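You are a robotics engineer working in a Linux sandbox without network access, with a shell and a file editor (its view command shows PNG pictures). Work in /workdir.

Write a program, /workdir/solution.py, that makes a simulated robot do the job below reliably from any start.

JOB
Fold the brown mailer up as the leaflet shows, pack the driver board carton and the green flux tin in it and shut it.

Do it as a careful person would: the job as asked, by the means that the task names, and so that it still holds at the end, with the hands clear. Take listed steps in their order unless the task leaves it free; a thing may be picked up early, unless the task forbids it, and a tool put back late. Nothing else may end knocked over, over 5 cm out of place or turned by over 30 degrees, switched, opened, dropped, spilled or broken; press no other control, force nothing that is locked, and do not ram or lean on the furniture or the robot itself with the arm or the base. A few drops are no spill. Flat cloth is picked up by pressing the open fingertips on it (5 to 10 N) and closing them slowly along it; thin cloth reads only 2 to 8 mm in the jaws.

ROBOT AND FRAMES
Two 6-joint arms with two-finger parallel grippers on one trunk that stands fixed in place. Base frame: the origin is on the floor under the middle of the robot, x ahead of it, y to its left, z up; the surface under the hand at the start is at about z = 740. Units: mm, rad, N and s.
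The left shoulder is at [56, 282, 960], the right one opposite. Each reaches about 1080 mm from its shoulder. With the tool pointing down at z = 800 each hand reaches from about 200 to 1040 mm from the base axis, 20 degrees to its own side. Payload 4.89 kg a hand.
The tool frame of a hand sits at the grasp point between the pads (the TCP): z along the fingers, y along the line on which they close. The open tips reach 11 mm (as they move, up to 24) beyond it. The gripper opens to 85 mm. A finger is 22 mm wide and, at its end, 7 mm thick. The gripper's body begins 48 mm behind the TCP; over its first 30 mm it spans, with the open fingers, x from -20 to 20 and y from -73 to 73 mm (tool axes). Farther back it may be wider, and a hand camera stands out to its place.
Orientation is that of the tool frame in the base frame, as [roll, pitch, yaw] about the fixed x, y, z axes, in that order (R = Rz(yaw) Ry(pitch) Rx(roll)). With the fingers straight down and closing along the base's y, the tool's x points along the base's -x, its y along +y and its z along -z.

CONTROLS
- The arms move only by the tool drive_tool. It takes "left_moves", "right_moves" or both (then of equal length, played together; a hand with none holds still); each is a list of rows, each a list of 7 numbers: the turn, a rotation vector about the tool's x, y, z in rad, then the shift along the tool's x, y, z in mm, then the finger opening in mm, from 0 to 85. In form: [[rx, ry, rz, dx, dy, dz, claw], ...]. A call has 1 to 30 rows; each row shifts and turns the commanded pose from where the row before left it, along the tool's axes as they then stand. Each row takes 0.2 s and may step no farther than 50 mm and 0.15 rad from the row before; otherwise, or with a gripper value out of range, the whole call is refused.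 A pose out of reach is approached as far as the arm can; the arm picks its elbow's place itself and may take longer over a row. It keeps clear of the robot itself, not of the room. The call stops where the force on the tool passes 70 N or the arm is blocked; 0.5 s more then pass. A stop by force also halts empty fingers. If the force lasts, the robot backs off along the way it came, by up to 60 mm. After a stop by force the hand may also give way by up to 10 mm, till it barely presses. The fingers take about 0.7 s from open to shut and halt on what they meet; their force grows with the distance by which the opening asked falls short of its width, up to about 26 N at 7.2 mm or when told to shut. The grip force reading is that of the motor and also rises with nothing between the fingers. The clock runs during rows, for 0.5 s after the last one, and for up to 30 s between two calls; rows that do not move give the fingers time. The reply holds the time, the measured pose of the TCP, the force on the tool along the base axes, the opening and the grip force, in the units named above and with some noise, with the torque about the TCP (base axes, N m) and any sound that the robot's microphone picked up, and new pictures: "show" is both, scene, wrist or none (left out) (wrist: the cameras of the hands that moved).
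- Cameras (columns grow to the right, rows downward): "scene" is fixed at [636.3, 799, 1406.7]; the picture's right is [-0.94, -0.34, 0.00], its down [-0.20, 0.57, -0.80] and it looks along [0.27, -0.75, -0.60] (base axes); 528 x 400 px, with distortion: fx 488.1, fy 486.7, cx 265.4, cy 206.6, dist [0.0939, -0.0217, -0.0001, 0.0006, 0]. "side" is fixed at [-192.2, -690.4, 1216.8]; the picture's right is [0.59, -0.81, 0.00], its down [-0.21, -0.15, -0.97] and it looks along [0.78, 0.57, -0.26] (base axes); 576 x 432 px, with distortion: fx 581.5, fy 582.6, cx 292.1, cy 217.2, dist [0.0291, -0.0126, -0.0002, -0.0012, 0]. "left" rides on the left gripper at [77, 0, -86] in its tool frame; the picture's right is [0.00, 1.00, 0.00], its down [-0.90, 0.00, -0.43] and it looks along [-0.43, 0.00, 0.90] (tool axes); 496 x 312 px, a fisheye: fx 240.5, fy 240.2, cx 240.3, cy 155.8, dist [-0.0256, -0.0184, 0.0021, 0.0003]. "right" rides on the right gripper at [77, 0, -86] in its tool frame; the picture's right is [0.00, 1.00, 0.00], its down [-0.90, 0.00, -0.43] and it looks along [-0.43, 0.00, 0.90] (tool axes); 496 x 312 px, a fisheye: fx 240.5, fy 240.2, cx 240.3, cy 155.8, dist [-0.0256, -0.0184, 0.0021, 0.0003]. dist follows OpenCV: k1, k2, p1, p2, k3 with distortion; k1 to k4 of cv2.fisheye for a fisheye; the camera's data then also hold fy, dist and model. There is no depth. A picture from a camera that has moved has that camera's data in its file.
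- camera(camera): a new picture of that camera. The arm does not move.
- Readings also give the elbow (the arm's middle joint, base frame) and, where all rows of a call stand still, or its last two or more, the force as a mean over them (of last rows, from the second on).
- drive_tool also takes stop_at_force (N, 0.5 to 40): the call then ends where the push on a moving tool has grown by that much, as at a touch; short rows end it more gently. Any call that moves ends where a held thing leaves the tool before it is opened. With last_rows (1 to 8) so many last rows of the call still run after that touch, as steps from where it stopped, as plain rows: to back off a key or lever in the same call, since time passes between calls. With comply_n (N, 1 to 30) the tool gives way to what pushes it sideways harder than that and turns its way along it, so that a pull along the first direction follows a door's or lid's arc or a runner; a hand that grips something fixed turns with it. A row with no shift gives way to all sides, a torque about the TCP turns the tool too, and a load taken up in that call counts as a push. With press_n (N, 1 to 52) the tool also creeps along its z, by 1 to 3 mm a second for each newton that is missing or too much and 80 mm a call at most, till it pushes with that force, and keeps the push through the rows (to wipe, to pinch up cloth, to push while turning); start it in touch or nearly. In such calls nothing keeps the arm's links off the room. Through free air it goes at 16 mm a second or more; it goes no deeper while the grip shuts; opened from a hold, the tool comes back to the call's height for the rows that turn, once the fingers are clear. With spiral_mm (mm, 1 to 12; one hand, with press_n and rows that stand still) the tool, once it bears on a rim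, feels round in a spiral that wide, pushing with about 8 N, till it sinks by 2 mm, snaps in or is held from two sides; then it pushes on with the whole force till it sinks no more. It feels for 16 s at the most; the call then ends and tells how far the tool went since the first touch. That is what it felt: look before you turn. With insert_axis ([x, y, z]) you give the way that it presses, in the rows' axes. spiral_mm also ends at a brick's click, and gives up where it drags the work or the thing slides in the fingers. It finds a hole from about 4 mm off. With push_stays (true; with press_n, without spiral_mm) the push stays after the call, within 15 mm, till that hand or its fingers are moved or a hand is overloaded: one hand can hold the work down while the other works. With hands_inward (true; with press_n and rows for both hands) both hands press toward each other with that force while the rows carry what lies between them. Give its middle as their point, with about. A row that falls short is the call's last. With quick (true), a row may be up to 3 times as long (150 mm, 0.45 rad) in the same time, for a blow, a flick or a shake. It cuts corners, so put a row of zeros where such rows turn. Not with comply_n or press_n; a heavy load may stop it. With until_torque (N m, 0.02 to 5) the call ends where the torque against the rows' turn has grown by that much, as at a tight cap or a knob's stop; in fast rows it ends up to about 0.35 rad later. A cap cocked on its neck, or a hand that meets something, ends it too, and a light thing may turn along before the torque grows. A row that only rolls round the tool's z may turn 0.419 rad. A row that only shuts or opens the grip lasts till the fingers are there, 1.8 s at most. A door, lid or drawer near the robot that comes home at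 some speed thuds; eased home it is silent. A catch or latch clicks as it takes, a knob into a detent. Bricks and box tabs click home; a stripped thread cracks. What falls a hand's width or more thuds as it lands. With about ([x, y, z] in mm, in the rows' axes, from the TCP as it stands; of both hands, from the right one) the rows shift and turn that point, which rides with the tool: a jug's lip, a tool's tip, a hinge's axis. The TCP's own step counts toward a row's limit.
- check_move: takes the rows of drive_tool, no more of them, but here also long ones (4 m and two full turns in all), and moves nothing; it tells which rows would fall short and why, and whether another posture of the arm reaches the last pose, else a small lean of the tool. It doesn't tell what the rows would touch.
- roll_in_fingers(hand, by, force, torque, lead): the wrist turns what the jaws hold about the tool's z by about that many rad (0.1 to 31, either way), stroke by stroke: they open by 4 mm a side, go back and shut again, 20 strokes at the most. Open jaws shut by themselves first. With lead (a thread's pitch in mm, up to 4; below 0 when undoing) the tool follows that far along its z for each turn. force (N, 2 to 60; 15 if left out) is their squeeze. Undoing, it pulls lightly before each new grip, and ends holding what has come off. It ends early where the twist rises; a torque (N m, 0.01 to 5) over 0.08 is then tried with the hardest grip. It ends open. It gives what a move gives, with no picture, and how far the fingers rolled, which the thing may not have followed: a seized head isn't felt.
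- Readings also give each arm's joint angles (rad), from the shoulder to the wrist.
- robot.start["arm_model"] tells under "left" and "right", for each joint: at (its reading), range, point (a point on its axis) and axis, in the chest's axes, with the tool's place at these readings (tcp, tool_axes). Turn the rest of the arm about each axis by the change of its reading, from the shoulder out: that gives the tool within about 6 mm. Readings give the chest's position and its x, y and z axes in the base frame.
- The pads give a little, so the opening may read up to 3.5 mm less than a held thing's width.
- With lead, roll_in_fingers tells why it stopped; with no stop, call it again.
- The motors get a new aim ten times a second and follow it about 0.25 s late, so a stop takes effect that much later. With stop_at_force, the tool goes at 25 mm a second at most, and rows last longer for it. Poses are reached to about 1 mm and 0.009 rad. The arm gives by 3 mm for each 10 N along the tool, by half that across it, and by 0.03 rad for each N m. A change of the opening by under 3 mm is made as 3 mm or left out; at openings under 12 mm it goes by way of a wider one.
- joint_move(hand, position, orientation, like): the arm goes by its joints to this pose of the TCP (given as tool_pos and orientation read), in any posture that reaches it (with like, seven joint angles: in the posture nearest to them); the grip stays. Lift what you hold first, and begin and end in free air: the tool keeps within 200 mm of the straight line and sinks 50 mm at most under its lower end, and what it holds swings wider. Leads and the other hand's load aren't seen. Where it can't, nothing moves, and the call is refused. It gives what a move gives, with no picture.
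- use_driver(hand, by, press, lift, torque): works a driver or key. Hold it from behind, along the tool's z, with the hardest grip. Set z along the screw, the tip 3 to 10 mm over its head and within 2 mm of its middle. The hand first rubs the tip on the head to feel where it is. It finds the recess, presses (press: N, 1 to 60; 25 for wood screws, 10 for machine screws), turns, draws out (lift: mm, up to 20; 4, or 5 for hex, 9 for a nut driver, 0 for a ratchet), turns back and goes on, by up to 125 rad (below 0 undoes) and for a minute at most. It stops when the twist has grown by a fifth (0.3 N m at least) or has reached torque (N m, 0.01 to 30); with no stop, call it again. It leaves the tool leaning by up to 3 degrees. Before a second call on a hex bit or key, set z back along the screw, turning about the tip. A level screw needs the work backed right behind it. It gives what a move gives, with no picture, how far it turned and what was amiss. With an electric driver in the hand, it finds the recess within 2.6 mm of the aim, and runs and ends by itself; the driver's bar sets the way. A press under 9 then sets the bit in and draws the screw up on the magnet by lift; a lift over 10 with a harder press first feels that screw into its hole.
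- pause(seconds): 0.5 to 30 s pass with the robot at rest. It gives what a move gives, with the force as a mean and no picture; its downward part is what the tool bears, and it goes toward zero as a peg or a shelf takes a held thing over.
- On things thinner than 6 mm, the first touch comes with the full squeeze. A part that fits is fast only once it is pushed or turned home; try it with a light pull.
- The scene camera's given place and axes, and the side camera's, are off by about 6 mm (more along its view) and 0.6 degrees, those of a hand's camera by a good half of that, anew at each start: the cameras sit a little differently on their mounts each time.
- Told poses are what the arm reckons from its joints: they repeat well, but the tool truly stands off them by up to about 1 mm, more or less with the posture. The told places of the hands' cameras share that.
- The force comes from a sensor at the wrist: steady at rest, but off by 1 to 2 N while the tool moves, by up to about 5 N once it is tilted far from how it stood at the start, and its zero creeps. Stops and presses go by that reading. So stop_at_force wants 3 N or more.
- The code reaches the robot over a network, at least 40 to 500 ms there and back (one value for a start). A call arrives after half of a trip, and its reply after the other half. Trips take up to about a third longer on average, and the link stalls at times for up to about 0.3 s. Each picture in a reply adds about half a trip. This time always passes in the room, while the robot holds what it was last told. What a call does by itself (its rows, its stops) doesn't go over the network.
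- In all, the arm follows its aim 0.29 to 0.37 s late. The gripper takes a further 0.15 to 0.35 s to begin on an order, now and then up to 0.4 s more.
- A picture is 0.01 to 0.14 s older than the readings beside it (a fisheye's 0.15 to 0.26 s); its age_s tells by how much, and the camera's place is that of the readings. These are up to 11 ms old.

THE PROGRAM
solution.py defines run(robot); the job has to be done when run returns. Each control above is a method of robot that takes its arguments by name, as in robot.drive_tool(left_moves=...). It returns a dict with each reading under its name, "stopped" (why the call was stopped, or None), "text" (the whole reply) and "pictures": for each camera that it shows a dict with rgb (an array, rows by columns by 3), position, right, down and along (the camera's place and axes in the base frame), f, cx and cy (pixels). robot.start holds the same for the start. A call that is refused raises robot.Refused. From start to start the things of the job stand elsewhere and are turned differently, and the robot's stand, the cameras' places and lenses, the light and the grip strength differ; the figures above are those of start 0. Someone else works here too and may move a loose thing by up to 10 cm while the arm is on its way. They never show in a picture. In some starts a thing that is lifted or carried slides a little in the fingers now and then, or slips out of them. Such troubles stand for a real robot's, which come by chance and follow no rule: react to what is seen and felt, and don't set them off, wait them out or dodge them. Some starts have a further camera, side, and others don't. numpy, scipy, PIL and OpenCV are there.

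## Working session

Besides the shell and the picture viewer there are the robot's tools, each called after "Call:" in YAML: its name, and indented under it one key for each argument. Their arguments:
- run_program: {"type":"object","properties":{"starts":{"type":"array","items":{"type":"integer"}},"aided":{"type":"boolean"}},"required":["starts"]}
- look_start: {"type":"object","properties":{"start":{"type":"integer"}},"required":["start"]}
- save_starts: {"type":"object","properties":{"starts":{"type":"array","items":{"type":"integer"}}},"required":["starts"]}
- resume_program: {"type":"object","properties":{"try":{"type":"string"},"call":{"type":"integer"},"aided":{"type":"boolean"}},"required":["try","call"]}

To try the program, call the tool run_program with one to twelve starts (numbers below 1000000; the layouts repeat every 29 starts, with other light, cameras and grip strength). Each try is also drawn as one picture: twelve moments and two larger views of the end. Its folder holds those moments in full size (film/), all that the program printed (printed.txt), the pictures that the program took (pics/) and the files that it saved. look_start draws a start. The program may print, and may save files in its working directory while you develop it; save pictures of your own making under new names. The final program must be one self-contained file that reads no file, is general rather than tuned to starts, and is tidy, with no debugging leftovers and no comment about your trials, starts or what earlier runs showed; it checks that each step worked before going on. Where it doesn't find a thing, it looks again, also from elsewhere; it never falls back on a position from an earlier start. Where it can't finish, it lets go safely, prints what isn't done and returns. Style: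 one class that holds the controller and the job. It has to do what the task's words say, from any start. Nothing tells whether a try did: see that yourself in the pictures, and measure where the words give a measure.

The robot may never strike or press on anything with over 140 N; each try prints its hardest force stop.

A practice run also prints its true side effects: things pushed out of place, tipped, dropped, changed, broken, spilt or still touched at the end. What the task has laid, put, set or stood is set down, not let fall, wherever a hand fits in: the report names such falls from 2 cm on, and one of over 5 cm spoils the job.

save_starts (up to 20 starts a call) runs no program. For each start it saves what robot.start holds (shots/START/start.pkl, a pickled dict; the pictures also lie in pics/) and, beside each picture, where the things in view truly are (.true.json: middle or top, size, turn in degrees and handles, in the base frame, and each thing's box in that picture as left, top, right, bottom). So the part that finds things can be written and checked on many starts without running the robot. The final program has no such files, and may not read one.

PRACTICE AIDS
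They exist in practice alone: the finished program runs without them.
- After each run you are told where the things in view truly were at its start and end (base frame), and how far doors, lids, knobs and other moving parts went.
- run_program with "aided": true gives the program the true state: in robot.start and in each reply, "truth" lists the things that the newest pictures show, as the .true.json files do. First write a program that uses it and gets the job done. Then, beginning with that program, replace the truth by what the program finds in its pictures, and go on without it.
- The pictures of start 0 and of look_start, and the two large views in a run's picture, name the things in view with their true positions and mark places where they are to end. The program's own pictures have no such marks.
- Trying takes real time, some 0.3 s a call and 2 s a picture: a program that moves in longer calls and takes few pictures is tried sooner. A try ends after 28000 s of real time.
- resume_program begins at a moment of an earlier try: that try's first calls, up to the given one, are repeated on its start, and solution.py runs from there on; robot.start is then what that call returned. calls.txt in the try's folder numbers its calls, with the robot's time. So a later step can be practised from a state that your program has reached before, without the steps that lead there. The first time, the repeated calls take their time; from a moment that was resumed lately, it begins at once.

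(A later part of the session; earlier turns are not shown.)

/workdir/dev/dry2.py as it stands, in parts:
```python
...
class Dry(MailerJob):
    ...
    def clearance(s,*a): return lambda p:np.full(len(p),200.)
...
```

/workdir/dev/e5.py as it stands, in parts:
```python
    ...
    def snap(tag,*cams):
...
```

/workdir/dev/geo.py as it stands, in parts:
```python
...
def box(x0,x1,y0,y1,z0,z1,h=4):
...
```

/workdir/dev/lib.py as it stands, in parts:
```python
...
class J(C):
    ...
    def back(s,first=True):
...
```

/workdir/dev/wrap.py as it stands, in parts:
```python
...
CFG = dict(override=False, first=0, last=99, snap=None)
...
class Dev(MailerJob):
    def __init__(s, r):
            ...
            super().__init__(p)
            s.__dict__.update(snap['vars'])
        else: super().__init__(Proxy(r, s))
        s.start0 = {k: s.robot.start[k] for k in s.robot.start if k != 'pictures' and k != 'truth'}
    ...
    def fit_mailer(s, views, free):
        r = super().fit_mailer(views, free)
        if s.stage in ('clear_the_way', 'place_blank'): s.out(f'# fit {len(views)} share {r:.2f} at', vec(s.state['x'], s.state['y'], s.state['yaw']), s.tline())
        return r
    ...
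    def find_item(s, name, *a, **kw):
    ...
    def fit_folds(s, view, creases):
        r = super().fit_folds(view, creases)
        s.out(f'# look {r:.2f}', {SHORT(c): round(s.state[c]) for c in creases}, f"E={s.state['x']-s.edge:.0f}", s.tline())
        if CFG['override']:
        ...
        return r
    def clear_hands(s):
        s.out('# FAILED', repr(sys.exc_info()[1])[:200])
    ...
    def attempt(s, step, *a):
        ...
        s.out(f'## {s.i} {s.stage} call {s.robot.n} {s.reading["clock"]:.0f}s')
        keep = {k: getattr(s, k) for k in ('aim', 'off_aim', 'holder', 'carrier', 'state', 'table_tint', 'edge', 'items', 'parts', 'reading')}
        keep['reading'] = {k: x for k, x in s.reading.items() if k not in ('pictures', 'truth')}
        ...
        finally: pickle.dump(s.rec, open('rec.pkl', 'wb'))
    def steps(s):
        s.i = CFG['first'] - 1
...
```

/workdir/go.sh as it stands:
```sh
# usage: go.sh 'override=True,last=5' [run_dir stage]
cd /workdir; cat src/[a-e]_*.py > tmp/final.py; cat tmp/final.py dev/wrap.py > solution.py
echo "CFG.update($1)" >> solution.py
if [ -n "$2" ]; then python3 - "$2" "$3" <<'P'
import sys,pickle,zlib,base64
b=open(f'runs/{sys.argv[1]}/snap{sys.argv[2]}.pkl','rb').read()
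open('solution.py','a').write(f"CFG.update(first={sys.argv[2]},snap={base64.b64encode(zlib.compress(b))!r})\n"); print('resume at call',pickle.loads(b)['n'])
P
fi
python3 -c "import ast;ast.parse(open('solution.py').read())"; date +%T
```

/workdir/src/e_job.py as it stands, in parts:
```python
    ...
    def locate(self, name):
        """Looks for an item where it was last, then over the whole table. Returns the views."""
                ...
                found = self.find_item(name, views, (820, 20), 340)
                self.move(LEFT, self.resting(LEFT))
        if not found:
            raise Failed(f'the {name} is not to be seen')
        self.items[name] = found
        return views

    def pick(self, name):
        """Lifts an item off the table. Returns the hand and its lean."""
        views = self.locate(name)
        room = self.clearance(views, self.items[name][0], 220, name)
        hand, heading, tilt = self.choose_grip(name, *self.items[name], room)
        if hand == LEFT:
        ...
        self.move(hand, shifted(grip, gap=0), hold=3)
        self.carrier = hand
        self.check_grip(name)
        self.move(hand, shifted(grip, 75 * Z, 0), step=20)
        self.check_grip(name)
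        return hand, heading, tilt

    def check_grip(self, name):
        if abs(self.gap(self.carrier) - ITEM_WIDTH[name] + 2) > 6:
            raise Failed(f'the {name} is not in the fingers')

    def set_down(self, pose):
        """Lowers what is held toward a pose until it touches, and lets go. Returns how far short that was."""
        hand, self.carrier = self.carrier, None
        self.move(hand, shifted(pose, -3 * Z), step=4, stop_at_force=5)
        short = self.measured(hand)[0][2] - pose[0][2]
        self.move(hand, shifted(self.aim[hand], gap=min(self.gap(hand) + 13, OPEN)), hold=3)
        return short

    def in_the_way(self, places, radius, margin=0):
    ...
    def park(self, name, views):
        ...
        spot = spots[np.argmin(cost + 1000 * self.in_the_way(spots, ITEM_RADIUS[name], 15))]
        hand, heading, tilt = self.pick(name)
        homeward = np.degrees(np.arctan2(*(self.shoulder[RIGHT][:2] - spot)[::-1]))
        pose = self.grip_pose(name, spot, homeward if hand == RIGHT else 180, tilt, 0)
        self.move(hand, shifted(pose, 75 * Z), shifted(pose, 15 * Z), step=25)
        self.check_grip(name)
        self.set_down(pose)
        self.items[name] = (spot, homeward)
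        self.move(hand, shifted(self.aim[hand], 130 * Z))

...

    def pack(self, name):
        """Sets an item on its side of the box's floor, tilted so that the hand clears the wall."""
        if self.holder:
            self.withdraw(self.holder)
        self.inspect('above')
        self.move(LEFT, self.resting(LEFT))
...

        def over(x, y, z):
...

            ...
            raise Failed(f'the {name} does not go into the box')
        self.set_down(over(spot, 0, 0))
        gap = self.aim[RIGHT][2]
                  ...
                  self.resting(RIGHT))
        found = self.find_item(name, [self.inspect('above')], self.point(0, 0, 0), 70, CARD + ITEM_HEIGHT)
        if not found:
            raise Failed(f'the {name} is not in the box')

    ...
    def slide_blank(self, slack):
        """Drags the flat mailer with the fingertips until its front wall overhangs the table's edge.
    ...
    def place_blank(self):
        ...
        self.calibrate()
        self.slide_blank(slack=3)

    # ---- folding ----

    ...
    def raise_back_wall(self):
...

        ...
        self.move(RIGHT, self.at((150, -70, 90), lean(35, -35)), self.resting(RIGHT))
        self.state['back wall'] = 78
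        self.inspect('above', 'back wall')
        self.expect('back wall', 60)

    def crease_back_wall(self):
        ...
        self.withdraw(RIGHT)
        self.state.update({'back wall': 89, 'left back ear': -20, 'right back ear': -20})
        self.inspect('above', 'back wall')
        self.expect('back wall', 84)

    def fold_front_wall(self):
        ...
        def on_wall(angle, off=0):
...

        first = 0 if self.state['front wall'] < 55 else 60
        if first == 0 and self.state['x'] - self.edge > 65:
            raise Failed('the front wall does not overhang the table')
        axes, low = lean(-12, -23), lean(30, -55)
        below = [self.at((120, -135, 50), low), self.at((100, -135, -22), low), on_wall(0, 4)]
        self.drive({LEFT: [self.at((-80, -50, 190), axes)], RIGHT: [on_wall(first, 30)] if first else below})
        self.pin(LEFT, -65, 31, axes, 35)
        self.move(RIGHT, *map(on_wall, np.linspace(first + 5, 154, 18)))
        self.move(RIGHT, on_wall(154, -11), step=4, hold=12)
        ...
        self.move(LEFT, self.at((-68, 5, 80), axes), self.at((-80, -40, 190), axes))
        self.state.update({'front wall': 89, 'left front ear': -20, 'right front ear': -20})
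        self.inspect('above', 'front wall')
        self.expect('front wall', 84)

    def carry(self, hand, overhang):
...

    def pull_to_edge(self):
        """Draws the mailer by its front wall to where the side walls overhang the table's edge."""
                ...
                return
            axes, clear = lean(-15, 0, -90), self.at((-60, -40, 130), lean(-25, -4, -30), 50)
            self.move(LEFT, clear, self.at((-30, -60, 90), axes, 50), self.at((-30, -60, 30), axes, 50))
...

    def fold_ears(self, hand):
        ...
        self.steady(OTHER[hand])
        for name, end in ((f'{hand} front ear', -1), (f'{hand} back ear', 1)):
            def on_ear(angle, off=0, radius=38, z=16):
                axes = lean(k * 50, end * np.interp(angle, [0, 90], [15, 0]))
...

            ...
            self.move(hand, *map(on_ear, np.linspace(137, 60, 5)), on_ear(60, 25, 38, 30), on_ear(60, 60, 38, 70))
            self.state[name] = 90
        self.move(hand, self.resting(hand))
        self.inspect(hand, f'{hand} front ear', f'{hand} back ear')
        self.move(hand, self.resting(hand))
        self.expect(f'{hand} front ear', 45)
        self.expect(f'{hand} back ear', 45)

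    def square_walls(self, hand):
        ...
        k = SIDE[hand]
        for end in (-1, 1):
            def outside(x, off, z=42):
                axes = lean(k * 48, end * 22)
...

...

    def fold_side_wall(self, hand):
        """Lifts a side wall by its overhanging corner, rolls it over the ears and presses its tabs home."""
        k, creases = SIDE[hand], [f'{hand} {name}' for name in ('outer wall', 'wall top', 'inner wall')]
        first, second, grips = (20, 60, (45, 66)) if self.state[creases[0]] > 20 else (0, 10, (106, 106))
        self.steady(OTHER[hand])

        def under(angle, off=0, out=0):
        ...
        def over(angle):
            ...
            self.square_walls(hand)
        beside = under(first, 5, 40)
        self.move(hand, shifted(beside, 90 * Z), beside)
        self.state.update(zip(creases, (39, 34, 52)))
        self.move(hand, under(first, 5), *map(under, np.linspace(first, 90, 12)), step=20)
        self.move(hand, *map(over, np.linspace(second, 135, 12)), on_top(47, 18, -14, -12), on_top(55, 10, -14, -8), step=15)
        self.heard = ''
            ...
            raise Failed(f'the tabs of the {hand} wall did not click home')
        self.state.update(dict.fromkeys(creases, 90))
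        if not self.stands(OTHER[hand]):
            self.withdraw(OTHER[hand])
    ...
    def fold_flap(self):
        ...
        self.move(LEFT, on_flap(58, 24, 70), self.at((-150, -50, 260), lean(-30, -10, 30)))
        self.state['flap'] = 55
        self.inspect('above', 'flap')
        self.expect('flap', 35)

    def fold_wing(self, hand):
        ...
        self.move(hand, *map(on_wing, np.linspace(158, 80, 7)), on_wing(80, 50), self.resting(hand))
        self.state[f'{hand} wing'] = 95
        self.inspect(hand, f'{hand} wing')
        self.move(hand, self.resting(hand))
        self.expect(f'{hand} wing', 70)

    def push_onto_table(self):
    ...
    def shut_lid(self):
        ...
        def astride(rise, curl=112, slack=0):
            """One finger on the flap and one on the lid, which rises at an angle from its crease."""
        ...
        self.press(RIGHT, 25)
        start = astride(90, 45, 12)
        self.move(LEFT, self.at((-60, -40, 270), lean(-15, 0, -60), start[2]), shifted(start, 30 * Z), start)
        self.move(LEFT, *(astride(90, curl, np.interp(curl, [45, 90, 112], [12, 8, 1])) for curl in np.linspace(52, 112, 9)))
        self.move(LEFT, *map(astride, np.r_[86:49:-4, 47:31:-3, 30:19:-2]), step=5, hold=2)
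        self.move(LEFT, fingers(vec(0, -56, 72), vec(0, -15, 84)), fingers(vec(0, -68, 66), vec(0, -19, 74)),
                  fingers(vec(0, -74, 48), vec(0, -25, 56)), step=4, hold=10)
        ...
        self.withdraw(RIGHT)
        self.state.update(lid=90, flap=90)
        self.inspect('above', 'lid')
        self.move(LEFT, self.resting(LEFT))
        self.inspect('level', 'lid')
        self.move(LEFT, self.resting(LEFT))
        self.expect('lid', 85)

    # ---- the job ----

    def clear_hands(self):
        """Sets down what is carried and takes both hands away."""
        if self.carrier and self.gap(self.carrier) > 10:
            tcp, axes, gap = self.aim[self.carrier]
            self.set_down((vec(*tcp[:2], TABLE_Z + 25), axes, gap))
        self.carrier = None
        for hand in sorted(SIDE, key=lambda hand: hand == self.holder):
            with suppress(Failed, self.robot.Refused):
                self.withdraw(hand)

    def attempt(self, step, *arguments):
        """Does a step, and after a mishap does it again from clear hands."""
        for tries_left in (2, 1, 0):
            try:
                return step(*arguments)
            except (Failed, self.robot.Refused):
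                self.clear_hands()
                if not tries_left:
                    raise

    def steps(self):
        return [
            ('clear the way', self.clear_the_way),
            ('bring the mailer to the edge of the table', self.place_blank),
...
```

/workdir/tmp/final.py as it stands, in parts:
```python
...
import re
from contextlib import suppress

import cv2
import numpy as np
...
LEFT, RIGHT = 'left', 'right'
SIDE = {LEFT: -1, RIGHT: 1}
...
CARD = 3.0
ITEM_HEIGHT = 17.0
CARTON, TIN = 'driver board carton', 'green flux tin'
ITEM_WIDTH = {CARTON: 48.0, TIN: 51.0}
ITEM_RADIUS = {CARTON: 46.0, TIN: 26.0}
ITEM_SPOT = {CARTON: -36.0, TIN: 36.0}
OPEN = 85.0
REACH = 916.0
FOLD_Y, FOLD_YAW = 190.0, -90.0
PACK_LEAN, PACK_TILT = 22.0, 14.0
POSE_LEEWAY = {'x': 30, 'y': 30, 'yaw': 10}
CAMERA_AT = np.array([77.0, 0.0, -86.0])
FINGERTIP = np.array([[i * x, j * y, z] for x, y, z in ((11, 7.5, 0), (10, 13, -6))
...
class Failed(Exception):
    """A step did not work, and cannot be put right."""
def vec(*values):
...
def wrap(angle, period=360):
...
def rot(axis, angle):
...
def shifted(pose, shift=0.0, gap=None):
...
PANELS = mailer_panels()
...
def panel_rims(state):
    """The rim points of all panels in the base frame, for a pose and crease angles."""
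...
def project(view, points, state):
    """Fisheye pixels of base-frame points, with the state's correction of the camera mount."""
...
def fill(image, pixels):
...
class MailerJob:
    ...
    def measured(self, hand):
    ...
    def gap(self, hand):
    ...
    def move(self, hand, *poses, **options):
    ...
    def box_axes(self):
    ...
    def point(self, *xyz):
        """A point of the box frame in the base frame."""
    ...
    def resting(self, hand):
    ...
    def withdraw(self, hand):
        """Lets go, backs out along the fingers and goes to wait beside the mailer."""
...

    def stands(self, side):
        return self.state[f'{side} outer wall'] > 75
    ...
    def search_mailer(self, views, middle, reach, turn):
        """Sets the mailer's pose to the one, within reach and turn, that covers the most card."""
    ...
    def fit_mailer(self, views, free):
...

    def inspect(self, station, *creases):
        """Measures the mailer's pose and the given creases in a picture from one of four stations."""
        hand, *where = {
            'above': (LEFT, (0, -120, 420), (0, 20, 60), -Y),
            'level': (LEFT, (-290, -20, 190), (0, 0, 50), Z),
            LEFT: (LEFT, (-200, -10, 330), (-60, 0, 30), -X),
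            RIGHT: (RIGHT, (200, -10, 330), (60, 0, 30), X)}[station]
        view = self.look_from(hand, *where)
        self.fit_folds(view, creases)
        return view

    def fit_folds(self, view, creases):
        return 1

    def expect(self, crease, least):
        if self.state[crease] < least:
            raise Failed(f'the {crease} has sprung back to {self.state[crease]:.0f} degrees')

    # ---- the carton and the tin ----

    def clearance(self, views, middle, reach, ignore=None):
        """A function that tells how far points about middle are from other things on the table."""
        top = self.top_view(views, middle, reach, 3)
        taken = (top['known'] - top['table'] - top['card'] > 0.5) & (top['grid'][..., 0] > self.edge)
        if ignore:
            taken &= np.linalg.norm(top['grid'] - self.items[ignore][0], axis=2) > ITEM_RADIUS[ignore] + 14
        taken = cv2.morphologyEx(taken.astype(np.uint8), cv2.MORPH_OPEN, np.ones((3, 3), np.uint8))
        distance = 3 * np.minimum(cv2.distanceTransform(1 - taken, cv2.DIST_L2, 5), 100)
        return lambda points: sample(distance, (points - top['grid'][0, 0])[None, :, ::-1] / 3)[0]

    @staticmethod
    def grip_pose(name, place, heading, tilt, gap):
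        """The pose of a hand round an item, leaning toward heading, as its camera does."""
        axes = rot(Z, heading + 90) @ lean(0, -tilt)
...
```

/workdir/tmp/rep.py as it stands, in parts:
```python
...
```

View /workdir/tmp/m.png

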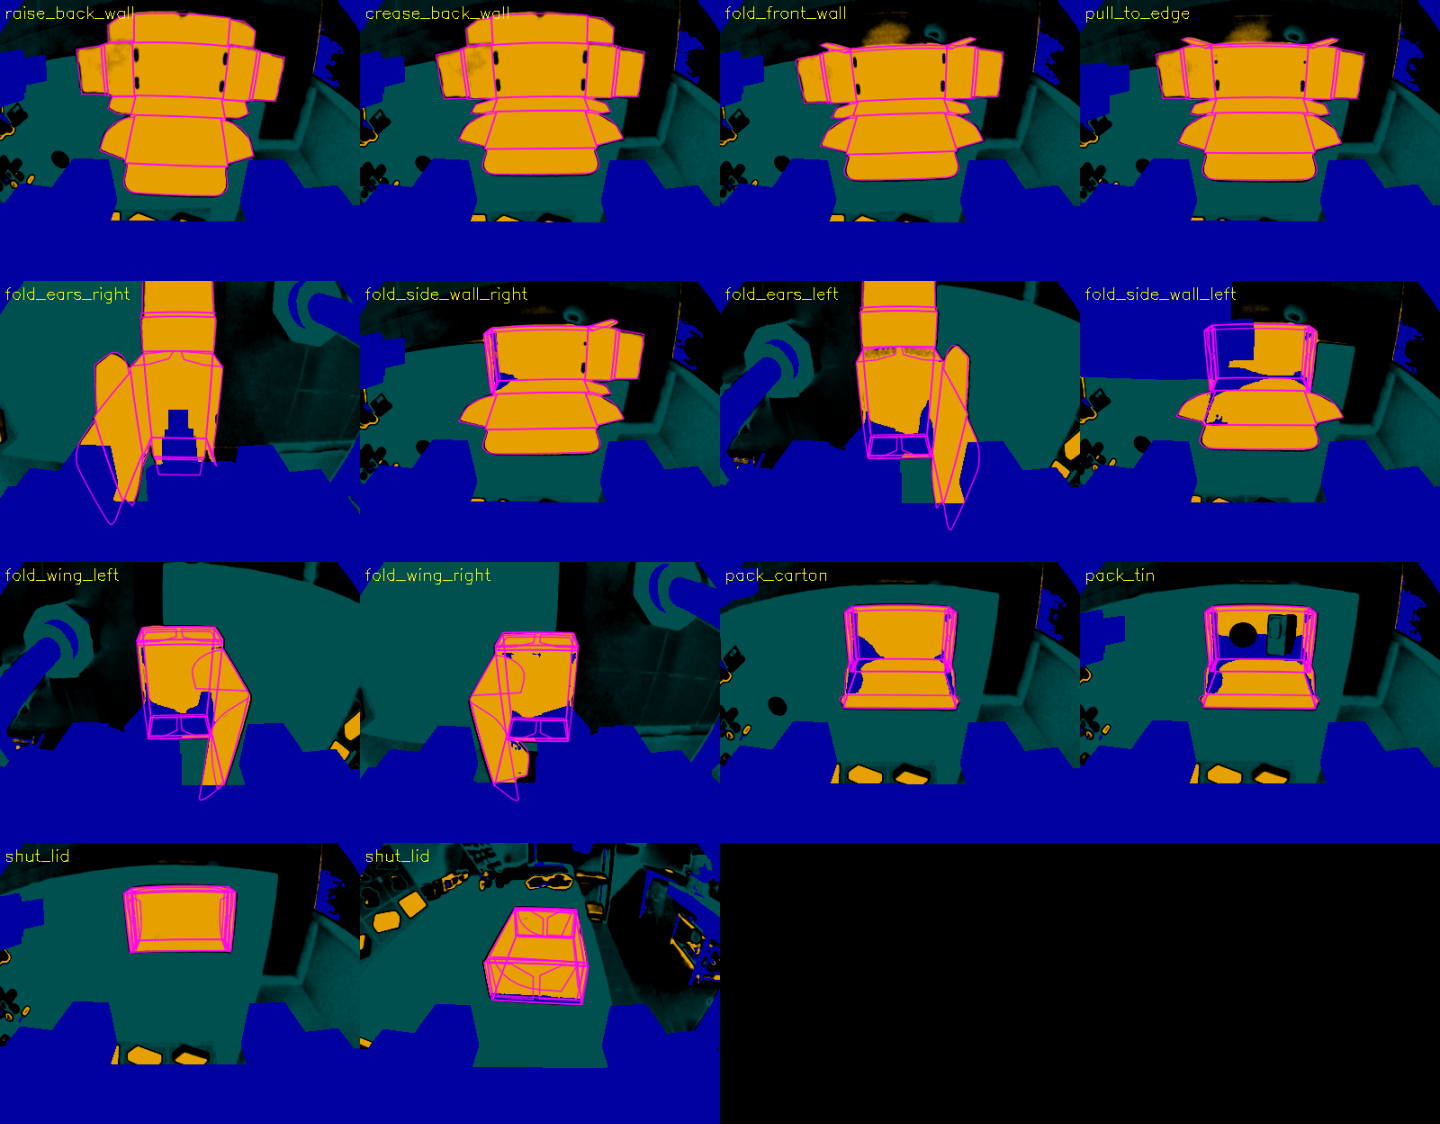

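```bash
cd /workdir/tmp && cat > e1.py <<'E'
from rep import *
rep(D,'''    def fit_folds(self, view, creases):
        return 1
''','''    def fit_folds(self, view, creases):
        """Fits the pose and the creases to a view; the given creases may have sprung far back."""
        def cover(crease, angle):
            shape = np.zeros(view['known'].shape, np.uint8)
            for rim in panel_rims({**self.state, crease: angle}):
                fill(shape, project(view, rim[:, 0], self.state))
            return np.sum(shape * (2 * view['card'] - view['known'])) - 3 * abs(angle - self.state[crease])

        free = {**POSE_LEEWAY, **dict.fromkeys(LOOSE_CREASES, 2), **dict.fromkeys(creases, 6)}
        start, best = self.state, (-1, None)
        for search in (False, True):
            self.state = dict(start)
            if search:
                self.search_mailer([view], self.point(0, 0, 0), 120, 32)
            for crease in creases:
                self.state[crease] = max(np.arange(self.state[crease], -25, -6), key=lambda angle: cover(crease, angle))
            best = max(best, (self.fit_mailer([view], free), self.state), key=lambda result: result[0])
            if best[0] > 0.75:
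                break
        share, self.state = best
        return share
''')
rep(A,"CAMERA_AT =","""LOOSE_CREASES = ('back wall', 'front wall', 'lid', 'flap',
                 *(f'{side} {name}' for side in SIDE for name in ('front ear', 'back ear', 'wing')))
CAMERA_AT =""")
E
python3 e1.py; cat > i4.py <<'E'
from off import *
SH=lambda n: ''.join(w[0] if w != 'wing' else 'W' for w in n.split()) + ('p' if n == 'flap' else '')
CR={'raise_back_wall':['back wall'],'crease_back_wall':['back wall'],'fold_front_wall':['front wall'],'fold_ears_right':['right front ear','right back ear'],'fold_ears_left':['left front ear','left back ear'],'fold_flap':['flap'],'fold_wing_left':['left wing'],'fold_wing_right':['right wing'],'shut_lid':['lid']}
for pat in sys.argv[1:]:
  for r in load(pat):
    if 'inspect' not in r['by']: continue
    m=M(r); v=m.view(r); t=r['true']; s0=dict(m.state); t0=time.time()
    sh=m.fit_folds(v,CR.get(r['tag'],[]))
    e=lambda s:vec(s['x']-t['x'],s['y']-t['y'],wrap(s['yaw']-t['yaw']))
    print(r['run'][4:],r['tag'][-14:],f'{sh:.2f}',e(s0),'->',e(m.state),' '.join(f'{SH(c)}={m.state[c]:.0f}/{t[c]:.0f}' for c in PANELS if c in t and (c in CR.get(r['tag'],[]) or abs(m.state[c]-t[c])>6)),f'{time.time()-t0:.1f}s')
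E
python3 i4.py '036_*' 044_start13
```

```text
start0 aise_back_wall 0.93 [0.7 0.7 1.7] -> [-1.1 -0.3  0. ] bw=74/74 0.5s
start0 ease_back_wall 0.87 [ 2.  1. -1.] -> [-1.3 -1.2 -0.4] bw=87/86 lbe=-20/-13 0.5s
start0 old_front_wall 0.77 [-4.  1. -3.] -> [-0.6 -1.  -0.5] fw=81/87 lbe=-20/-13 rbe=-19/-13 0.4s
start0 pull_to_edge 0.75 [-0.2  0.   0. ] -> [-1.2 -0.7  0. ] lbe=-20/-13 1.1s
start0 old_ears_right 0.86 [-1.  0.  0.] -> [0.5 2.5 0. ] lbe=-20/-13 rfe=90/83 rbe=90/83 0.7s
start13 aise_back_wall 0.89 [1.9 3.  1.8] -> [-0.8  0.7 -0.4] bw=72/73 0.5s
start13 ease_back_wall 0.84 [ 3.  1. -1.] -> [-0.1  0.6 -0.5] bw=86/86 lbe=-20/-14 rbe=-20/-14 0.5s
start13 old_front_wall 0.83 [-4.  1. -2.] -> [-0.6  1.   0. ] fw=88/86 lbe=-20/-14 rbe=-20/-14 0.4s
start13 pull_to_edge 0.81 [0.3 0.  0. ] -> [-0.2  1.1 -0.5] rbe=-20/-14 0.3s
start13 old_ears_right 0.81 [0. 0. 0.] -> [ 0.6  1.5 -0.5] lbe=-20/-14 rfe=90/84 rbe=90/82 0.6s
start20 aise_back_wall 0.93 [2.4 3.4 0.9] -> [-2.6  1.4 -0.3] bw=72/73 0.5s
start20 ease_back_wall 0.91 [2. 2. 0.] -> [-2.   1.6  0. ] bw=86/86 lbe=-20/-12 rbe=-19/-12 0.5s
start20 old_front_wall 0.78 [-4.  0. -3.] -> [-1.6  0.8 -0.7] fw=87/87 lbe=-20/-12 rbe=-20/-12 0.6s
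start20 pull_to_edge 0.78 [0.3 0.  0. ] -> [-1.2  1.3 -0.4] lbe=-20/-12 rbe=-19/-12 0.4s
start20 old_ears_right 0.85 [-1.  0.  0.] -> [-0.6  1.6 -0.3] lbe=-20/-12 rfe=90/82 rbe=90/81 0.7s
start28 aise_back_wall 0.91 [2.4 1.5 1.1] -> [-2.  -0.4 -0.7] bw=71/72 0.6s
start28 ease_back_wall 0.81 [2. 0. 0.] -> [-2.8 -1.4  0.5] bw=85/85 lbe=-19/-31 rbe=-20/-12 0.5s
start28 old_front_wall 0.75 [-4.  2. -3.] -> [-2.1 -0.8 -0.5] fw=87/87 lbe=-19/-12 rbe=-19/-12 1.2s
start28 pull_to_edge 0.74 [-1.1 -1.   0. ] -> [-2.1 -1.2 -0.2] lbe=-20/-12 rbe=-19/-12 1.0s
start28 old_ears_right 0.83 [-1.  0.  0.] -> [ 0.7  1.  -0.3] lbe=-20/-12 rfe=90/82 rbe=90/82 0.7s
start3 aise_back_wall 0.89 [2.5 1.1 2.1] -> [-1.2 -1.1  0.5] bw=71/72 0.5s
start3 ease_back_wall 0.83 [ 3.  1. -1.] -> [-0.4 -0.9  0.3] bw=86/86 lbe=-20/-13 rbe=-20/-13 0.4s
start3 old_front_wall 0.76 [-4.  1. -3.] -> [-1. -1.  0.] fw=81/85 lbe=-20/-13 rbe=-20/-13 0.5s
start3 pull_to_edge 0.78 [0.3 0.  0. ] -> [-0.9 -0.7  0.1] lbe=-20/-13 rbe=-19/-13 0.3s
start3 old_ears_right 0.82 [-1.  0.  0.] -> [ 0.9  0.3 -0.1] lbe=-20/-13 rfe=90/82 rbe=90/81 0.6s
start9 aise_back_wall 0.81 [1.8 1.2 0.9] -> [-0.5  0.1 -0.4] bw=74/74 0.5s
start9 ease_back_wall 0.84 [2. 2. 0.] -> [-1.1  0.6  0.3] bw=87/86 0.5s
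start9 old_front_wall 0.80 [-2.  0. -3.] -> [-0.7  0.4 -0.3] fw=90/86 0.5s
start9 pull_to_edge 0.78 [0.2 0.  0. ] -> [-0.9 -0.1  0. ]  0.3s
start9 old_ears_right 0.89 [-1.  0.  0.] -> [-0.1  0.2  0.2] rfe=90/84 rbe=90/81 0.6s
start13 ide_wall_right 0.90 [-2.  0. -1.] -> [-0.8  0.4 -0.7] lbe=-20/-14 rfe=82/90 rbe=82/90 0.5s
start13 fold_ears_left 0.99 [0. 0. 0.] -> [ 0.7  0.1 -0.1] lfe=90/85 lbe=90/86 rbe=82/90 0.6s
start13 side_wall_left 0.90 [0. 0. 0.] -> [-1.2  3.2 -1. ] rbe=82/90 0.3s
start13 fold_flap 0.95 [0. 0. 0.] -> [-1.   2.5 -0.9] fp=54/56 rbe=82/90 0.4s
start13 fold_wing_left 0.89 [ 0. -1.  0.] -> [ 0.2 -0.1 -0.5] lW=95/98 rbe=82/90 0.5s
start13 old_wing_right 0.86 [0. 0. 0.] -> [-0.   1.8  0. ] rfe=83/90 rbe=82/90 rW=95/97 0.5s
start13 pack_carton 0.92 [0.3 0.  0. ] -> [-1.   0.  -0.1] rfe=83/90 rbe=82/90 0.3s
start13 pack_carton 0.90 [-1.  0.  0.] -> [-1.3  0.  -0.4] rfe=82/90 rbe=82/90 0.3s
start13 pack_tin 0.89 [0. 0. 0.] -> [-1.2 -0.4 -0.1] rfe=82/90 rbe=82/90 0.3s
start13 pack_tin 0.89 [0. 0. 0.] -> [-1.3 -0.1 -0.3] rfe=83/90 rbe=82/90 0.3s
start13 shut_lid 0.83 [ 1. -1. -1.] -> [-1.1  1.9 -0.9] l=90/90 rfe=83/90 rbe=82/90 0.5s
start13 shut_lid 0.93 [0. 0. 0.] -> [ 0.4 -2.2 -0.2] l=88/90 rbe=82/90 0.5s
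```

```bash
cd /workdir/tmp && cat > e2.py <<'E'
from rep import *
cut(D,'    def inspect(self','    def fit_folds','''    def inspect(self, station, *creases):
        """Measures the mailer's pose and the given creases from one of four stations. Returns the view."""
        hand, place, *aim = {
            'above': (LEFT, (0, -120, 420), (0, 20, 60), -Y),
            'level': (LEFT, (-290, -20, 190), (0, 0, 50), Z),
            LEFT: (LEFT, (-200, -10, 330), (-60, 0, 30), -X),
            RIGHT: (RIGHT, (200, -10, 330), (60, 0, 30), X)}[station]
        for aside in (vec(0, 0, 0), vec(0, -30, 90)):
            view = self.look_from(hand, place + aside, *aim)
            if self.fit_folds(view, creases):
                return view
        raise Failed('the mailer is not to be seen')

''')
cut(D,'    def fit_folds',None,'''    def fit_folds(self, view, creases):
        """Fits the pose and the creases to a view, the given ones at any angle. Tells if they match."""
        def cover(crease, angle):
            shape = np.zeros(view['known'].shape, np.uint8)
            for rim in panel_rims({**self.state, crease: angle}):
                fill(shape, project(view, rim[:, 0], self.state))
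            return np.sum(shape * (2 * view['card'] - view['known'])) - 3 * abs(angle - self.state[crease])

        free = {**POSE_LEEWAY, **dict.fromkeys(LOOSE_CREASES, 2), **dict.fromkeys(creases, 6)}
        expected = self.state
        fits = [(0.45, expected)]
        for anywhere in (False, True):
            self.state = dict(expected)
            if anywhere:
                self.search_mailer([view], self.point(0, 0, 0), 120, 32)
            for crease in creases:
                self.state[crease] = max(np.arange(expected[crease], -25, -6), key=partial(cover, crease))
            fits.append((self.fit_mailer([view], free), self.state))
            if fits[-1][0] > 0.7:
                break
        self.state = max(fits, key=lambda fit: fit[0])[1]
        return self.state is not expected

    def confirm(self, station, tolerance, angles):
        """Checks in a picture that creases have not sprung back from their angles by over a tolerance."""
        self.state.update(angles)
        self.inspect(station, *angles)
        for crease, angle in angles.items():
            if self.state[crease] < angle - tolerance:
                raise Failed(f'the {crease} has sprung back to {self.state[crease]:.0f} degrees')
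''')
rep(A,"from contextlib import suppress\n","from contextlib import suppress\nfrom functools import partial\n")
rep(J,'''        self.state['back wall'] = 78
        self.inspect('above', 'back wall')
        self.expect('back wall', 60)
''','''        self.confirm('above', 18, {'back wall': 73})
''')
rep(J,'''        self.state.update({'back wall': 89, 'left back ear': -20, 'right back ear': -20})
        self.inspect('above', 'back wall')
        self.expect('back wall', 84)
''','''        self.state.update({'left back ear': -13, 'right back ear': -13})
        self.confirm('above', 7, {'back wall': 86})
''')
rep(J,'''        self.state.update({'front wall': 89, 'left front ear': -20, 'right front ear': -20})
        self.inspect('above', 'front wall')
        self.expect('front wall', 84)
''','''        self.state.update({'left front ear': -21, 'right front ear': -21})
        self.confirm('above', 14, {'front wall': 86})
''')
rep(J,'''        first = 0 if self.state['front wall'] < 55 else 60
        if first == 0 and self.state['x'] - self.edge > 65:
''','''        if self.state['x'] - self.edge > 65:
''')
rep(J,"RIGHT: [on_wall(first, 30)] if first else below})","RIGHT: below})")
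rep(J,"np.linspace(first + 5, 154, 18)","np.linspace(5, 154, 18)")
rep(J,'''            self.state[name] = 90
        self.move(hand, self.resting(hand))
        self.inspect(hand, f'{hand} front ear', f'{hand} back ear')
        self.move(hand, self.resting(hand))
        self.expect(f'{hand} front ear', 45)
        self.expect(f'{hand} back ear', 45)
''','''        self.move(hand, self.resting(hand))
        self.confirm(hand, 40, {f'{hand} front ear': 84, f'{hand} back ear': 84})
        self.move(hand, self.resting(hand))
''')
rep(J,"        for name, end in ((f'{hand} front ear', -1), (f'{hand} back ear', 1)):\n","        for end in (-1, 1):\n")
rep(J,"        self.state.update(dict.fromkeys(creases, 90))\n","""        self.state.update(zip(creases, (90, 93, 87)))
        self.state.update(dict.fromkeys(['front wall', 'back wall', f'{hand} front ear', f'{hand} back ear'], 89))
""")
rep(J,'''        self.state['flap'] = 55
        self.inspect('above', 'flap')
        self.expect('flap', 35)
''','''        self.confirm('above', 20, {'flap': 56})
''')
rep(J,'''        self.state[f'{hand} wing'] = 95
        self.inspect(hand, f'{hand} wing')
        self.move(hand, self.resting(hand))
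        self.expect(f'{hand} wing', 70)
''','''        self.confirm(hand, 25, {f'{hand} wing': 98})
        self.move(hand, self.resting(hand))
''')
rep(J,'''        self.state.update(lid=90, flap=90)
        self.inspect('above', 'lid')
        self.move(LEFT, self.resting(LEFT))
        self.inspect('level', 'lid')
        self.move(LEFT, self.resting(LEFT))
        self.expect('lid', 85)
''','''        self.move(LEFT, self.resting(LEFT))
        self.confirm('level', 6, {'lid': 90, 'flap': 90})
        self.move(LEFT, self.resting(LEFT))
''')
# pull_to_edge with slack
cut(J,'    def pull_to_edge','            axes, clear =','''    def pull_to_edge(self, slack=3):
        """Draws the mailer by its front wall to where the side walls overhang the table's edge."""
        for _ in range(3):
            off = [self.state['x'] - self.edge - 26, self.state['y'] - FOLD_Y, wrap(self.state['yaw'] - FOLD_YAW)]
            if np.all(np.abs(off) < slack * vec(1, 7, 0.7)):
                return
            self.let_go()
''')
rep(J,'''        k, creases = SIDE[hand], [f'{hand} {name}' for name in ('outer wall', 'wall top', 'inner wall')]
''','''        self.pull_to_edge(slack=8)
        k, creases = SIDE[hand], [f'{hand} {name}' for name in ('outer wall', 'wall top', 'inner wall')]
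''')
rep(B,'''    def stands(self''','''    def let_go(self):
        if self.holder:
            self.withdraw(self.holder)

    def stands(self''')
rep(B,'''        if self.holder:
            self.withdraw(self.holder)
        self.holder, k''','''        self.let_go()
        self.holder, k''')
rep(B,"        self.carrier = None\n","        self.taken = None\n        self.at_edge = False\n")
rep(J,"        self.slide_blank(slack=3)\n","        self.slide_blank(slack=3)\n        self.at_edge = True\n")
# items
rep(J,'''        self.carrier = hand
        self.check_grip(name)
        self.move(hand, shifted(grip, 75 * Z, 0), step=20)
        self.check_grip(name)
        return hand, heading, tilt

    def check_grip(self, name):
        if abs(self.gap(self.carrier) - ITEM_WIDTH[name] + 2) > 6:
            raise Failed(f'the {name} is not in the fingers')

    def set_down(self, pose):
        """Lowers what is held toward a pose until it touches, and lets go. Returns how far short that was."""
        hand, self.carrier = self.carrier, None
        self.move(hand, shifted(pose, -3 * Z), step=4, stop_at_force=5)
        short = self.measured(hand)[0][2] - pose[0][2]
        self.move(hand, shifted(self.aim[hand], gap=min(self.gap(hand) + 13, OPEN)), hold=3)
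        return short
''','''        self.check_grip(hand, name)
        self.taken = hand, shifted(grip, gap=0)
        self.move(hand, shifted(grip, 75 * Z, 0), step=20)
        self.check_grip(hand, name)
        return hand, tilt

    def check_grip(self, hand, name):
        if abs(self.gap(hand) - ITEM_WIDTH[name] + 2) > 6:
            raise Failed(f'the {name} is not in the fingers')

    def set_down(self, hand, pose):
        """Lowers what is held toward a pose until it touches, and lets go."""
        self.move(hand, shifted(pose, -3 * Z), step=4, stop_at_force=5)
        self.move(hand, shifted(self.aim[hand], gap=min(self.gap(hand) + 13, OPEN)), hold=3)
        self.taken = None

    def put_back(self):
        """Returns what is still in the fingers to where it was taken from."""
        (hand, pose), self.taken = self.taken, None
        if self.gap(hand) > 10:
            rise = max(0, pose[0][2] + 85 - self.aim[hand][0][2])
            self.move(hand, shifted(self.aim[hand], rise * Z), shifted(pose, 85 * Z), shifted(pose, 22 * Z), step=25)
            self.set_down(hand, pose)
''')
rep(J,'''        hand, heading, tilt = self.pick(name)
''','''        hand, tilt = self.pick(name)
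''')
rep(J,'''shifted(pose, 15 * Z), step=25)
        self.check_grip(name)
        self.set_down(pose)
''','''shifted(pose, 22 * Z), step=25)
        self.items[name] = (spot, homeward)
        self.check_grip(hand, name)
        self.set_down(hand, pose)
''')
rep(J,'''        self.items[name] = (spot, homeward)
        self.move(hand, shifted(self.aim[hand], 130 * Z))''','''        self.move(hand, shifted(self.aim[hand], 130 * Z))''')
cut(J,'    def pack(self','        views = self.locate(name)\n        room = self.clearance(views, self.items[name][0], 220, name)\n        if self.choose','''    def contents(self):
        """Looks into the box. Returns the x, in the box frame, of each item that lies in it."""
        view, middle, inside = self.inspect('above'), self.point(0, 0, 0), {}
        self.move(LEFT, self.resting(LEFT))
        for name in ITEM_WIDTH:
            found = self.find_item(name, [view], middle, 40, CARD + ITEM_HEIGHT)
            x, y, _ = vec(*(found[0] - middle[:2]), 0) @ self.box_axes() if found else np.full(3, np.inf)
            if abs(x) < 68 and abs(y) < 38:
                inside[name] = x
        return inside

    def pack(self, name):
        """Sets an item on the free side of the box's floor, tilted so that the hand clears the wall."""
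        inside = self.contents()
        if name in inside:
            return
''')
rep(J,'''        self.pick(name)
        spot, tilt = ITEM_SPOT[name], rot(Y, -np.sign(ITEM_SPOT[name]) * PACK_TILT)
''','''        if self.pick(name) != (RIGHT, PACK_LEAN):
            raise Failed(f'the {name} cannot be taken so that it goes into the box')
        k = 1 if sum(inside.values()) < 0 else -1
        spot, tilt = k * PACK_X, rot(Y, -k * PACK_TILT)
''')
rep(J,"        self.check_grip(name)\n        if self.move(RIGHT, over(spot, -8","        self.check_grip(RIGHT, name)\n        if self.move(RIGHT, over(spot, -8")
rep(J,"self.set_down(over(spot, 0, 0))","self.set_down(RIGHT, over(spot, 0, 0))")
rep(J,'''        found = self.find_item(name, [self.inspect('above')], self.point(0, 0, 0), 70, CARD + ITEM_HEIGHT)
        if not found:
''','''        if name not in self.contents():
''')
rep(A,"ITEM_SPOT = {CARTON: -36.0, TIN: 36.0}\n","")
rep(A,"PACK_LEAN, PACK_TILT = 22.0, 14.0","PACK_X, PACK_LEAN, PACK_TILT = 36.0, 22.0, 14.0")
cut(J,'    def clear_hands','    def steps','''    def clear_hands(self):
        """Puts back what is carried and takes both hands away."""
        if self.taken:
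            with suppress(Failed, self.robot.Refused):
                self.put_back()
        for hand in sorted(SIDE, key=lambda hand: hand == self.holder):
            with suppress(Failed, self.robot.Refused):
                self.withdraw(hand)

    def attempt(self, step, *arguments):
        """Does a step; after a mishap it clears the hands, looks at the mailer and does it again."""
        for tries in range(1, TRIES + 1):
            try:
                if tries > 1 and self.at_edge:
                    self.inspect('above')
                    self.move(LEFT, self.resting(LEFT))
                return step(*arguments)
            except (Failed, self.robot.Refused):
                self.clear_hands()
                if tries == TRIES:
                    raise

''')
rep(A,"OPEN = 85.0\n","OPEN = 85.0\nTRIES = 4\n")
rep(J,'''        start = astride(90, 45, 12)
''','''        rise = min(90 - self.state['lid'], 90)
        start = astride(rise, 45, 12)
''')
rep(J,'''        self.move(LEFT, *(astride(90, curl, np.interp(curl, [45, 90, 112], [12, 8, 1])) for curl in np.linspace(52, 112, 9)))
        self.move(LEFT, *map(astride, np.r_[86:49:-4, 47:31:-3, 30:19:-2]), step=5, hold=2)
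''','''        self.move(LEFT, *(astride(rise, curl, np.interp(curl, [45, 90, 112], [12, 8, 1])) for curl in np.linspace(52, 112, 9)))
        self.move(LEFT, *(astride(angle) for angle in np.r_[86:49:-4, 47:31:-3, 30:19:-2] if angle < rise), step=5, hold=2)
''')
W='/workdir/dev/wrap.py'
rep(W,"'holder', 'carrier',","'holder', 'taken', 'at_edge',")
rep(W,"""        r = super().fit_mailer(views, free)
""","""        r = s.share = super().fit_mailer(views, free)
""")
rep(W,"f'# look {r:.2f}'","f'# look {r} {s.share:.2f}'")
rep(W,"            s.__dict__.update(snap['vars'])\n","            s.at_edge = CFG['first'] > 1; s.__dict__.update(snap['vars'])\n")
E
python3 e2.py && cd .. && ./go.sh 'tol=4' && cat dev/dry2.py | head -70
```

```text
16:36:15
"""dry run of src pieces: IK + clearance along all rows; perception faked"""
import sys,json,numpy as np
sys.path.insert(0,'/workdir/dev')
import geo
from kin import ARM,st
from scipy.spatial.transform import Rotation as Rot
exec(compile(open('/workdir/tmp/final.py').read(),'final','exec'))
T=json.load(open('/workdir/tmp/truth.json')); N=sys.argv[1]; GEO=sys.argv[2:] ; t=T[N]
EDGE={824:590,710:590,771:640,785:640,805:590,707:590,730:590,797:590,770:590,754:640,851:590,724:640,777:640,758:640,718:590,746:590,738:590,825:640,783:640,810:640,691:590,887:590,756:640,794:590,788:640,731:590}
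SH={'front wall':'fw','back wall':'bw','lid':'l','flap':'tf'}
for h in SIDE: SH.update({f'{h} {a}':h[0]+b for a,b in(('front ear','fe'),('back ear','be'),('wing','lW'),('outer wall','ow'),('wall top','wt'),('inner wall','iw'))})
class Fake:
    class Refused(Exception): pass
    def __init__(s):
        s.q={h:ARM[h].at.copy() for h in ARM}; s.P={h:ARM[h].fk(s.q[h])[:2] for h in ARM}; s.g={h:85. for h in ARM}; s.t=0; s.n=0; s.job=None; s.w={}; s.start=dict(s.o(),arm_model=st['arm_model']); s.start['chest position']=[0,0,960]
    def o(s):
        o=dict(stopped=None,text='',clock=s.t,heard='click')
        for h in ARM: o[h+'_tool_pos']=s.P[h][0]; o[h+'_orientation']=Rot.from_matrix(s.P[h][1]).as_euler('xyz'); o[h+'_finger_gap']=max(s.g[h],s.w.get(h,0)); o[h+'_ft_force']=[0,0,0]
        return o
    def drive_tool(s,**kw):
        s.n+=1; j=s.job; f=sys._getframe(1); w=[]
        while f:
            if f.f_code.co_name not in('move','drive','press'): w.append(f'{f.f_code.co_name}:{f.f_lineno}')
            f=f.f_back
        for h in ARM:
            bad=None; sing=9; rows=kw.get(h+'_moves') or []; worst=(99,); hg=999
            for i,r in enumerate(rows):
                assert np.linalg.norm(r[:3])<=0.1501 and np.linalg.norm(r[3:6])<=50 and 0<=r[6]<=85,(r,w)
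                p,R=s.P[h]; s.P[h]=(p+R@r[3:6],R@Rot.from_rotvec(r[:3]).as_matrix())
                if r[6]==0 and s.g[h]>0: s.w[h]={'steady':10,'pick':48}.get(w[0].split(':')[0],0)
                if r[6]>0: s.w[h]=0
                s.g[h]=r[6]
                s.q[h],e=ARM[h].ik(*s.P[h],s.q[h]); sing=min(sing,abs(np.sin(s.q[h][4])),abs(np.sin(s.q[h][2])))
                wr=s.P[h][0]-242*s.P[h][1][:,2]
                if np.hypot(*wr[:2])<275 and not bad: bad=('trunk',wr.round())
                if e>2 and not bad: bad=(i,round(e),s.q[h].round(2),s.P[h][0].round())
                if GEO and (GEO==['all'] or any(g in x for x in w for g in GEO)):
                    loc=lambda k:((s.P[k][0]-j.point(0,0,0))@j.box_axes(),j.box_axes().T@s.P[k][1],max(s.g[k],s.w.get(k,0)))
                    m=geo.margin(loc(h),[{SH[k]:j.state[k] for k in SH}],E=j.state['x']-(j.edge or 0),sub=5)
                    if m[0]<worst[0]: worst=(float(m[0]),m[1],f'{i+1}/{len(rows)}')
                    if len(kw.get(OTHER[h]+'_moves') or [])==0: hg=min(hg,geo.handgap(loc(h),loc(OTHER[h])))
            if bad or sing<0.3 or abs(s.q[h][5])>2.9 and rows:
                s.bad=getattr(s,'bad',0)+1
                if s.bad<3: print('call',s.n,h,'BAD' if bad else 'sing',bad and bad[:2] or round(sing,2),s.q[h].round(1),w[0])
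            if worst[0]<10 or hg<30: print('   ',w[0],h[0],worst,hg if hg<30 else '')
        s.t+=0.2*len(kw.get('left_moves') or kw.get('right_moves'))+0.7
        return s.o()
class Dry(MailerJob):
    def picture(s,h): return {}
    def search_mailer(s,views,middle,*a):
        if s.edge is None: m=t['brown mailer']; s.state.update(x=m['centre'][0],y=m['centre'][1],yaw=m['yaw'])
    def stroke(s,st):
        super().stroke(st); turn=wrap(-90-s.state['yaw']); hub=s.point(0,20,0)[:2]; d=s.blank_goal(turn)-hub
        if len(st)==2: s.state['yaw']+=np.clip(turn,-65,65)
        hub=hub+d*min(1,130/np.linalg.norm(d+1e-9)); m=hub-20*rot(Z,s.state['yaw'])[:2,1]; s.state.update(x=m[0],y=m[1])
    def fit_mailer(s,*a): return 1
    def fit_folds(s,v,c):
        if 'front wall' in c: pass
    def find_edge(s,v): s.edge=EDGE.get(round(t['brown mailer']['centre'][0]),640)-6; return True
    def find_item(s,n,*a): return s.items.get(n) or (vec(*t[n]['centre'][:2]),t[n]['yaw'])
    def clearance(s,*a): return lambda p:np.full(len(p),200.)
    def choose_grip(s,n,*a):
        r=super().choose_grip(n,*a); s.ch=getattr(s,'ch',[])+[(n[-3:],r[0][0],r[2])]; return r
    def clear_hands(s): print('FAILED',sys.exc_info()[1]); raise SystemExit
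r=Fake(); r.job=j=Dry(r)
if len(sys.argv)>1 and 0: pass
j.run(); print(N,'dry',r.n,'calls',round(r.t),'s',j.ch)
```

```bash
cd /workdir/tmp && cat > e3.py <<'E'
from rep import *
rep(D,'''        def cover(crease, angle):
            shape = np.zeros(view['known'].shape, np.uint8)
            for rim in panel_rims({**self.state, crease: angle}):
                fill(shape, project(view, rim[:, 0], self.state))
            return np.sum(shape * (2 * view['card'] - view['known'])) - 3 * abs(angle - self.state[crease])
''','''        def cover(state):
            shape = np.zeros(view['known'].shape, np.uint8)
            for rim in panel_rims(state):
                fill(shape, project(view, rim[:, 0], state))
            change = sum(abs(state[crease] - expected[crease]) for crease in creases)
            return np.sum(shape * (2 * view['card'] - view['known'])) - 3 * change
''')
rep(D,'''            for crease in creases:
                self.state[crease] = max(np.arange(expected[crease], -25, -6), key=partial(cover, crease))
''','''            for _ in creases[:2]:
                variants = [{**self.state, crease: angle} for crease in creases for angle in range(-24, 103, 6)]
                self.state = max([self.state, *variants], key=cover)
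''')
rep(A,"from functools import partial\n","")
rep(J,"self.inspect('above')\n                    self.move(LEFT, self.resting(LEFT))","self.inspect('above', *LOOSE_CREASES)\n                    self.move(LEFT, self.resting(LEFT))")
rep(J,"        first, second, grips = (20, 60, (45, 66)) if self.state[creases[0]] > 20 else (0, 10, (106, 106))\n",
"        grips = (45, 66) if self.state[creases[0]] > 20 else (106, 106)\n")
rep(J,"beside = under(first, 5, 40)","beside = under(0, 5, 146 - grips[0])")
rep(J,"under(first, 5), *map(under, np.linspace(first, 90, 12))","under(0, 5), *map(under, np.linspace(0, 90, 12))")
rep(J,"np.linspace(second, 135, 12)","np.linspace(10, 135, 12)")
f='/workdir/dev/dry2.py'
rep(f,"        if 'front wall' in c: pass\n","        return True\n    def contents(s):\n        s.inspect('above'); s.move(LEFT,s.resting(LEFT)); s.nc=getattr(s,'nc',0)+1; return [{},{CARTON:-36},{CARTON:-36},{CARTON:-36,TIN:36}][s.nc-1]\n")
E
python3 e3.py && cd .. && ./go.sh 'tol=4' && python3 dev/dry2.py 13 && cd tmp && sed -i 's/sh=m.fit_folds(v,CR.get(r\[.tag.\],\[\]))/sh=m.fit_folds(v,LOOSE_CREASES if "all" in sys.argv else CR.get(r["tag"],[]))/; s/for pat in sys.argv\[1:\]/for pat in [a for a in sys.argv[1:] if a!="all"]/' i4.py && python3 i4.py 036_start3 044_start13 all
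```

```text
16:37:31
The mailer is folded, packed and shut.
13 dry 183 calls 501 s [('ton', 'r', 22.0), ('ton', 'r', 22.0), ('tin', 'r', 22.0), ('tin', 'r', 22.0)]
start3 aise_back_wall 1.00 [2.5 1.1 2.1] -> [-1.6 -1.2  0.6] bw=74/72 lW=-9/0 3.4s
start3 ease_back_wall 1.00 [ 3.  1. -1.] -> [-0.6 -1.1  0.3] bw=87/86 2.9s
start3 old_front_wall 1.00 [-4.  1. -3.] -> [-1.  -1.4 -0. ] fw=89/85 fp=-5/1 rW=-8/0 3.4s
start3 pull_to_edge 1.00 [0.3 0.  0. ] -> [-0.8 -0.8  0.1]  3.9s
start3 old_ears_right 1.00 [-1.  0.  0.] -> [ 0.9  0.4 -0.1] rfe=90/82 rbe=90/81 5.0s
start13 ide_wall_right 1.00 [-2.  0. -1.] -> [-0.9  0.5 -0.8] rfe=82/90 rbe=82/90 4.6s
start13 fold_ears_left 1.00 [0. 0. 0.] -> [-0.5  0.4 -0.5] lfe=90/85 lbe=90/86 rbe=81/90 3.3s
start13 side_wall_left 1.00 [0. 0. 0.] -> [-1.2  3.  -0.6] lfe=82/90 lbe=83/90 rbe=82/90 4.0s
start13 fold_flap 1.00 [0. 0. 0.] -> [-1.3  2.2 -0.8] bw=83/89 l=7/-1 fp=54/56 lfe=82/90 lbe=83/90 rbe=81/90 3.2s
start13 fold_wing_left 1.00 [ 0. -1.  0.] -> [ 0.4  0.1 -0.5] lW=95/98 rbe=82/90 3.2s
start13 old_wing_right 1.00 [0. 0. 0.] -> [ 0.2  1.7 -0. ] rbe=83/90 rW=95/97 3.4s
start13 pack_carton 1.00 [0.3 0.  0. ] -> [-1.1  1.  -0.3] l=5/-1 lfe=81/90 lbe=82/90 rfe=80/90 rbe=81/90 3.9s
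start13 pack_carton 1.00 [-1.  0.  0.] -> [-1.4  1.4 -0.6] lfe=81/90 lbe=82/90 rfe=80/90 rbe=80/90 3.9s
start13 pack_tin 1.00 [0. 0. 0.] -> [-1.4  0.9 -0.3] l=5/-1 lfe=81/90 lbe=82/90 rfe=80/90 rbe=81/90 4.1s
start13 pack_tin 1.00 [0. 0. 0.] -> [-1.4  1.5 -0.5] l=5/-1 lfe=81/90 lbe=83/90 rfe=79/90 rbe=81/90 3.9s
start13 shut_lid 1.00 [ 1. -1. -1.] -> [-0.9  1.7 -0.8] l=88/90 lfe=82/90 lbe=82/90 rfe=79/90 rbe=78/90 4.0s
start13 shut_lid 1.00 [0. 0. 0.] -> [ 0.8  0.2 -0.2] l=90/90 rbe=82/90 3.5s
```

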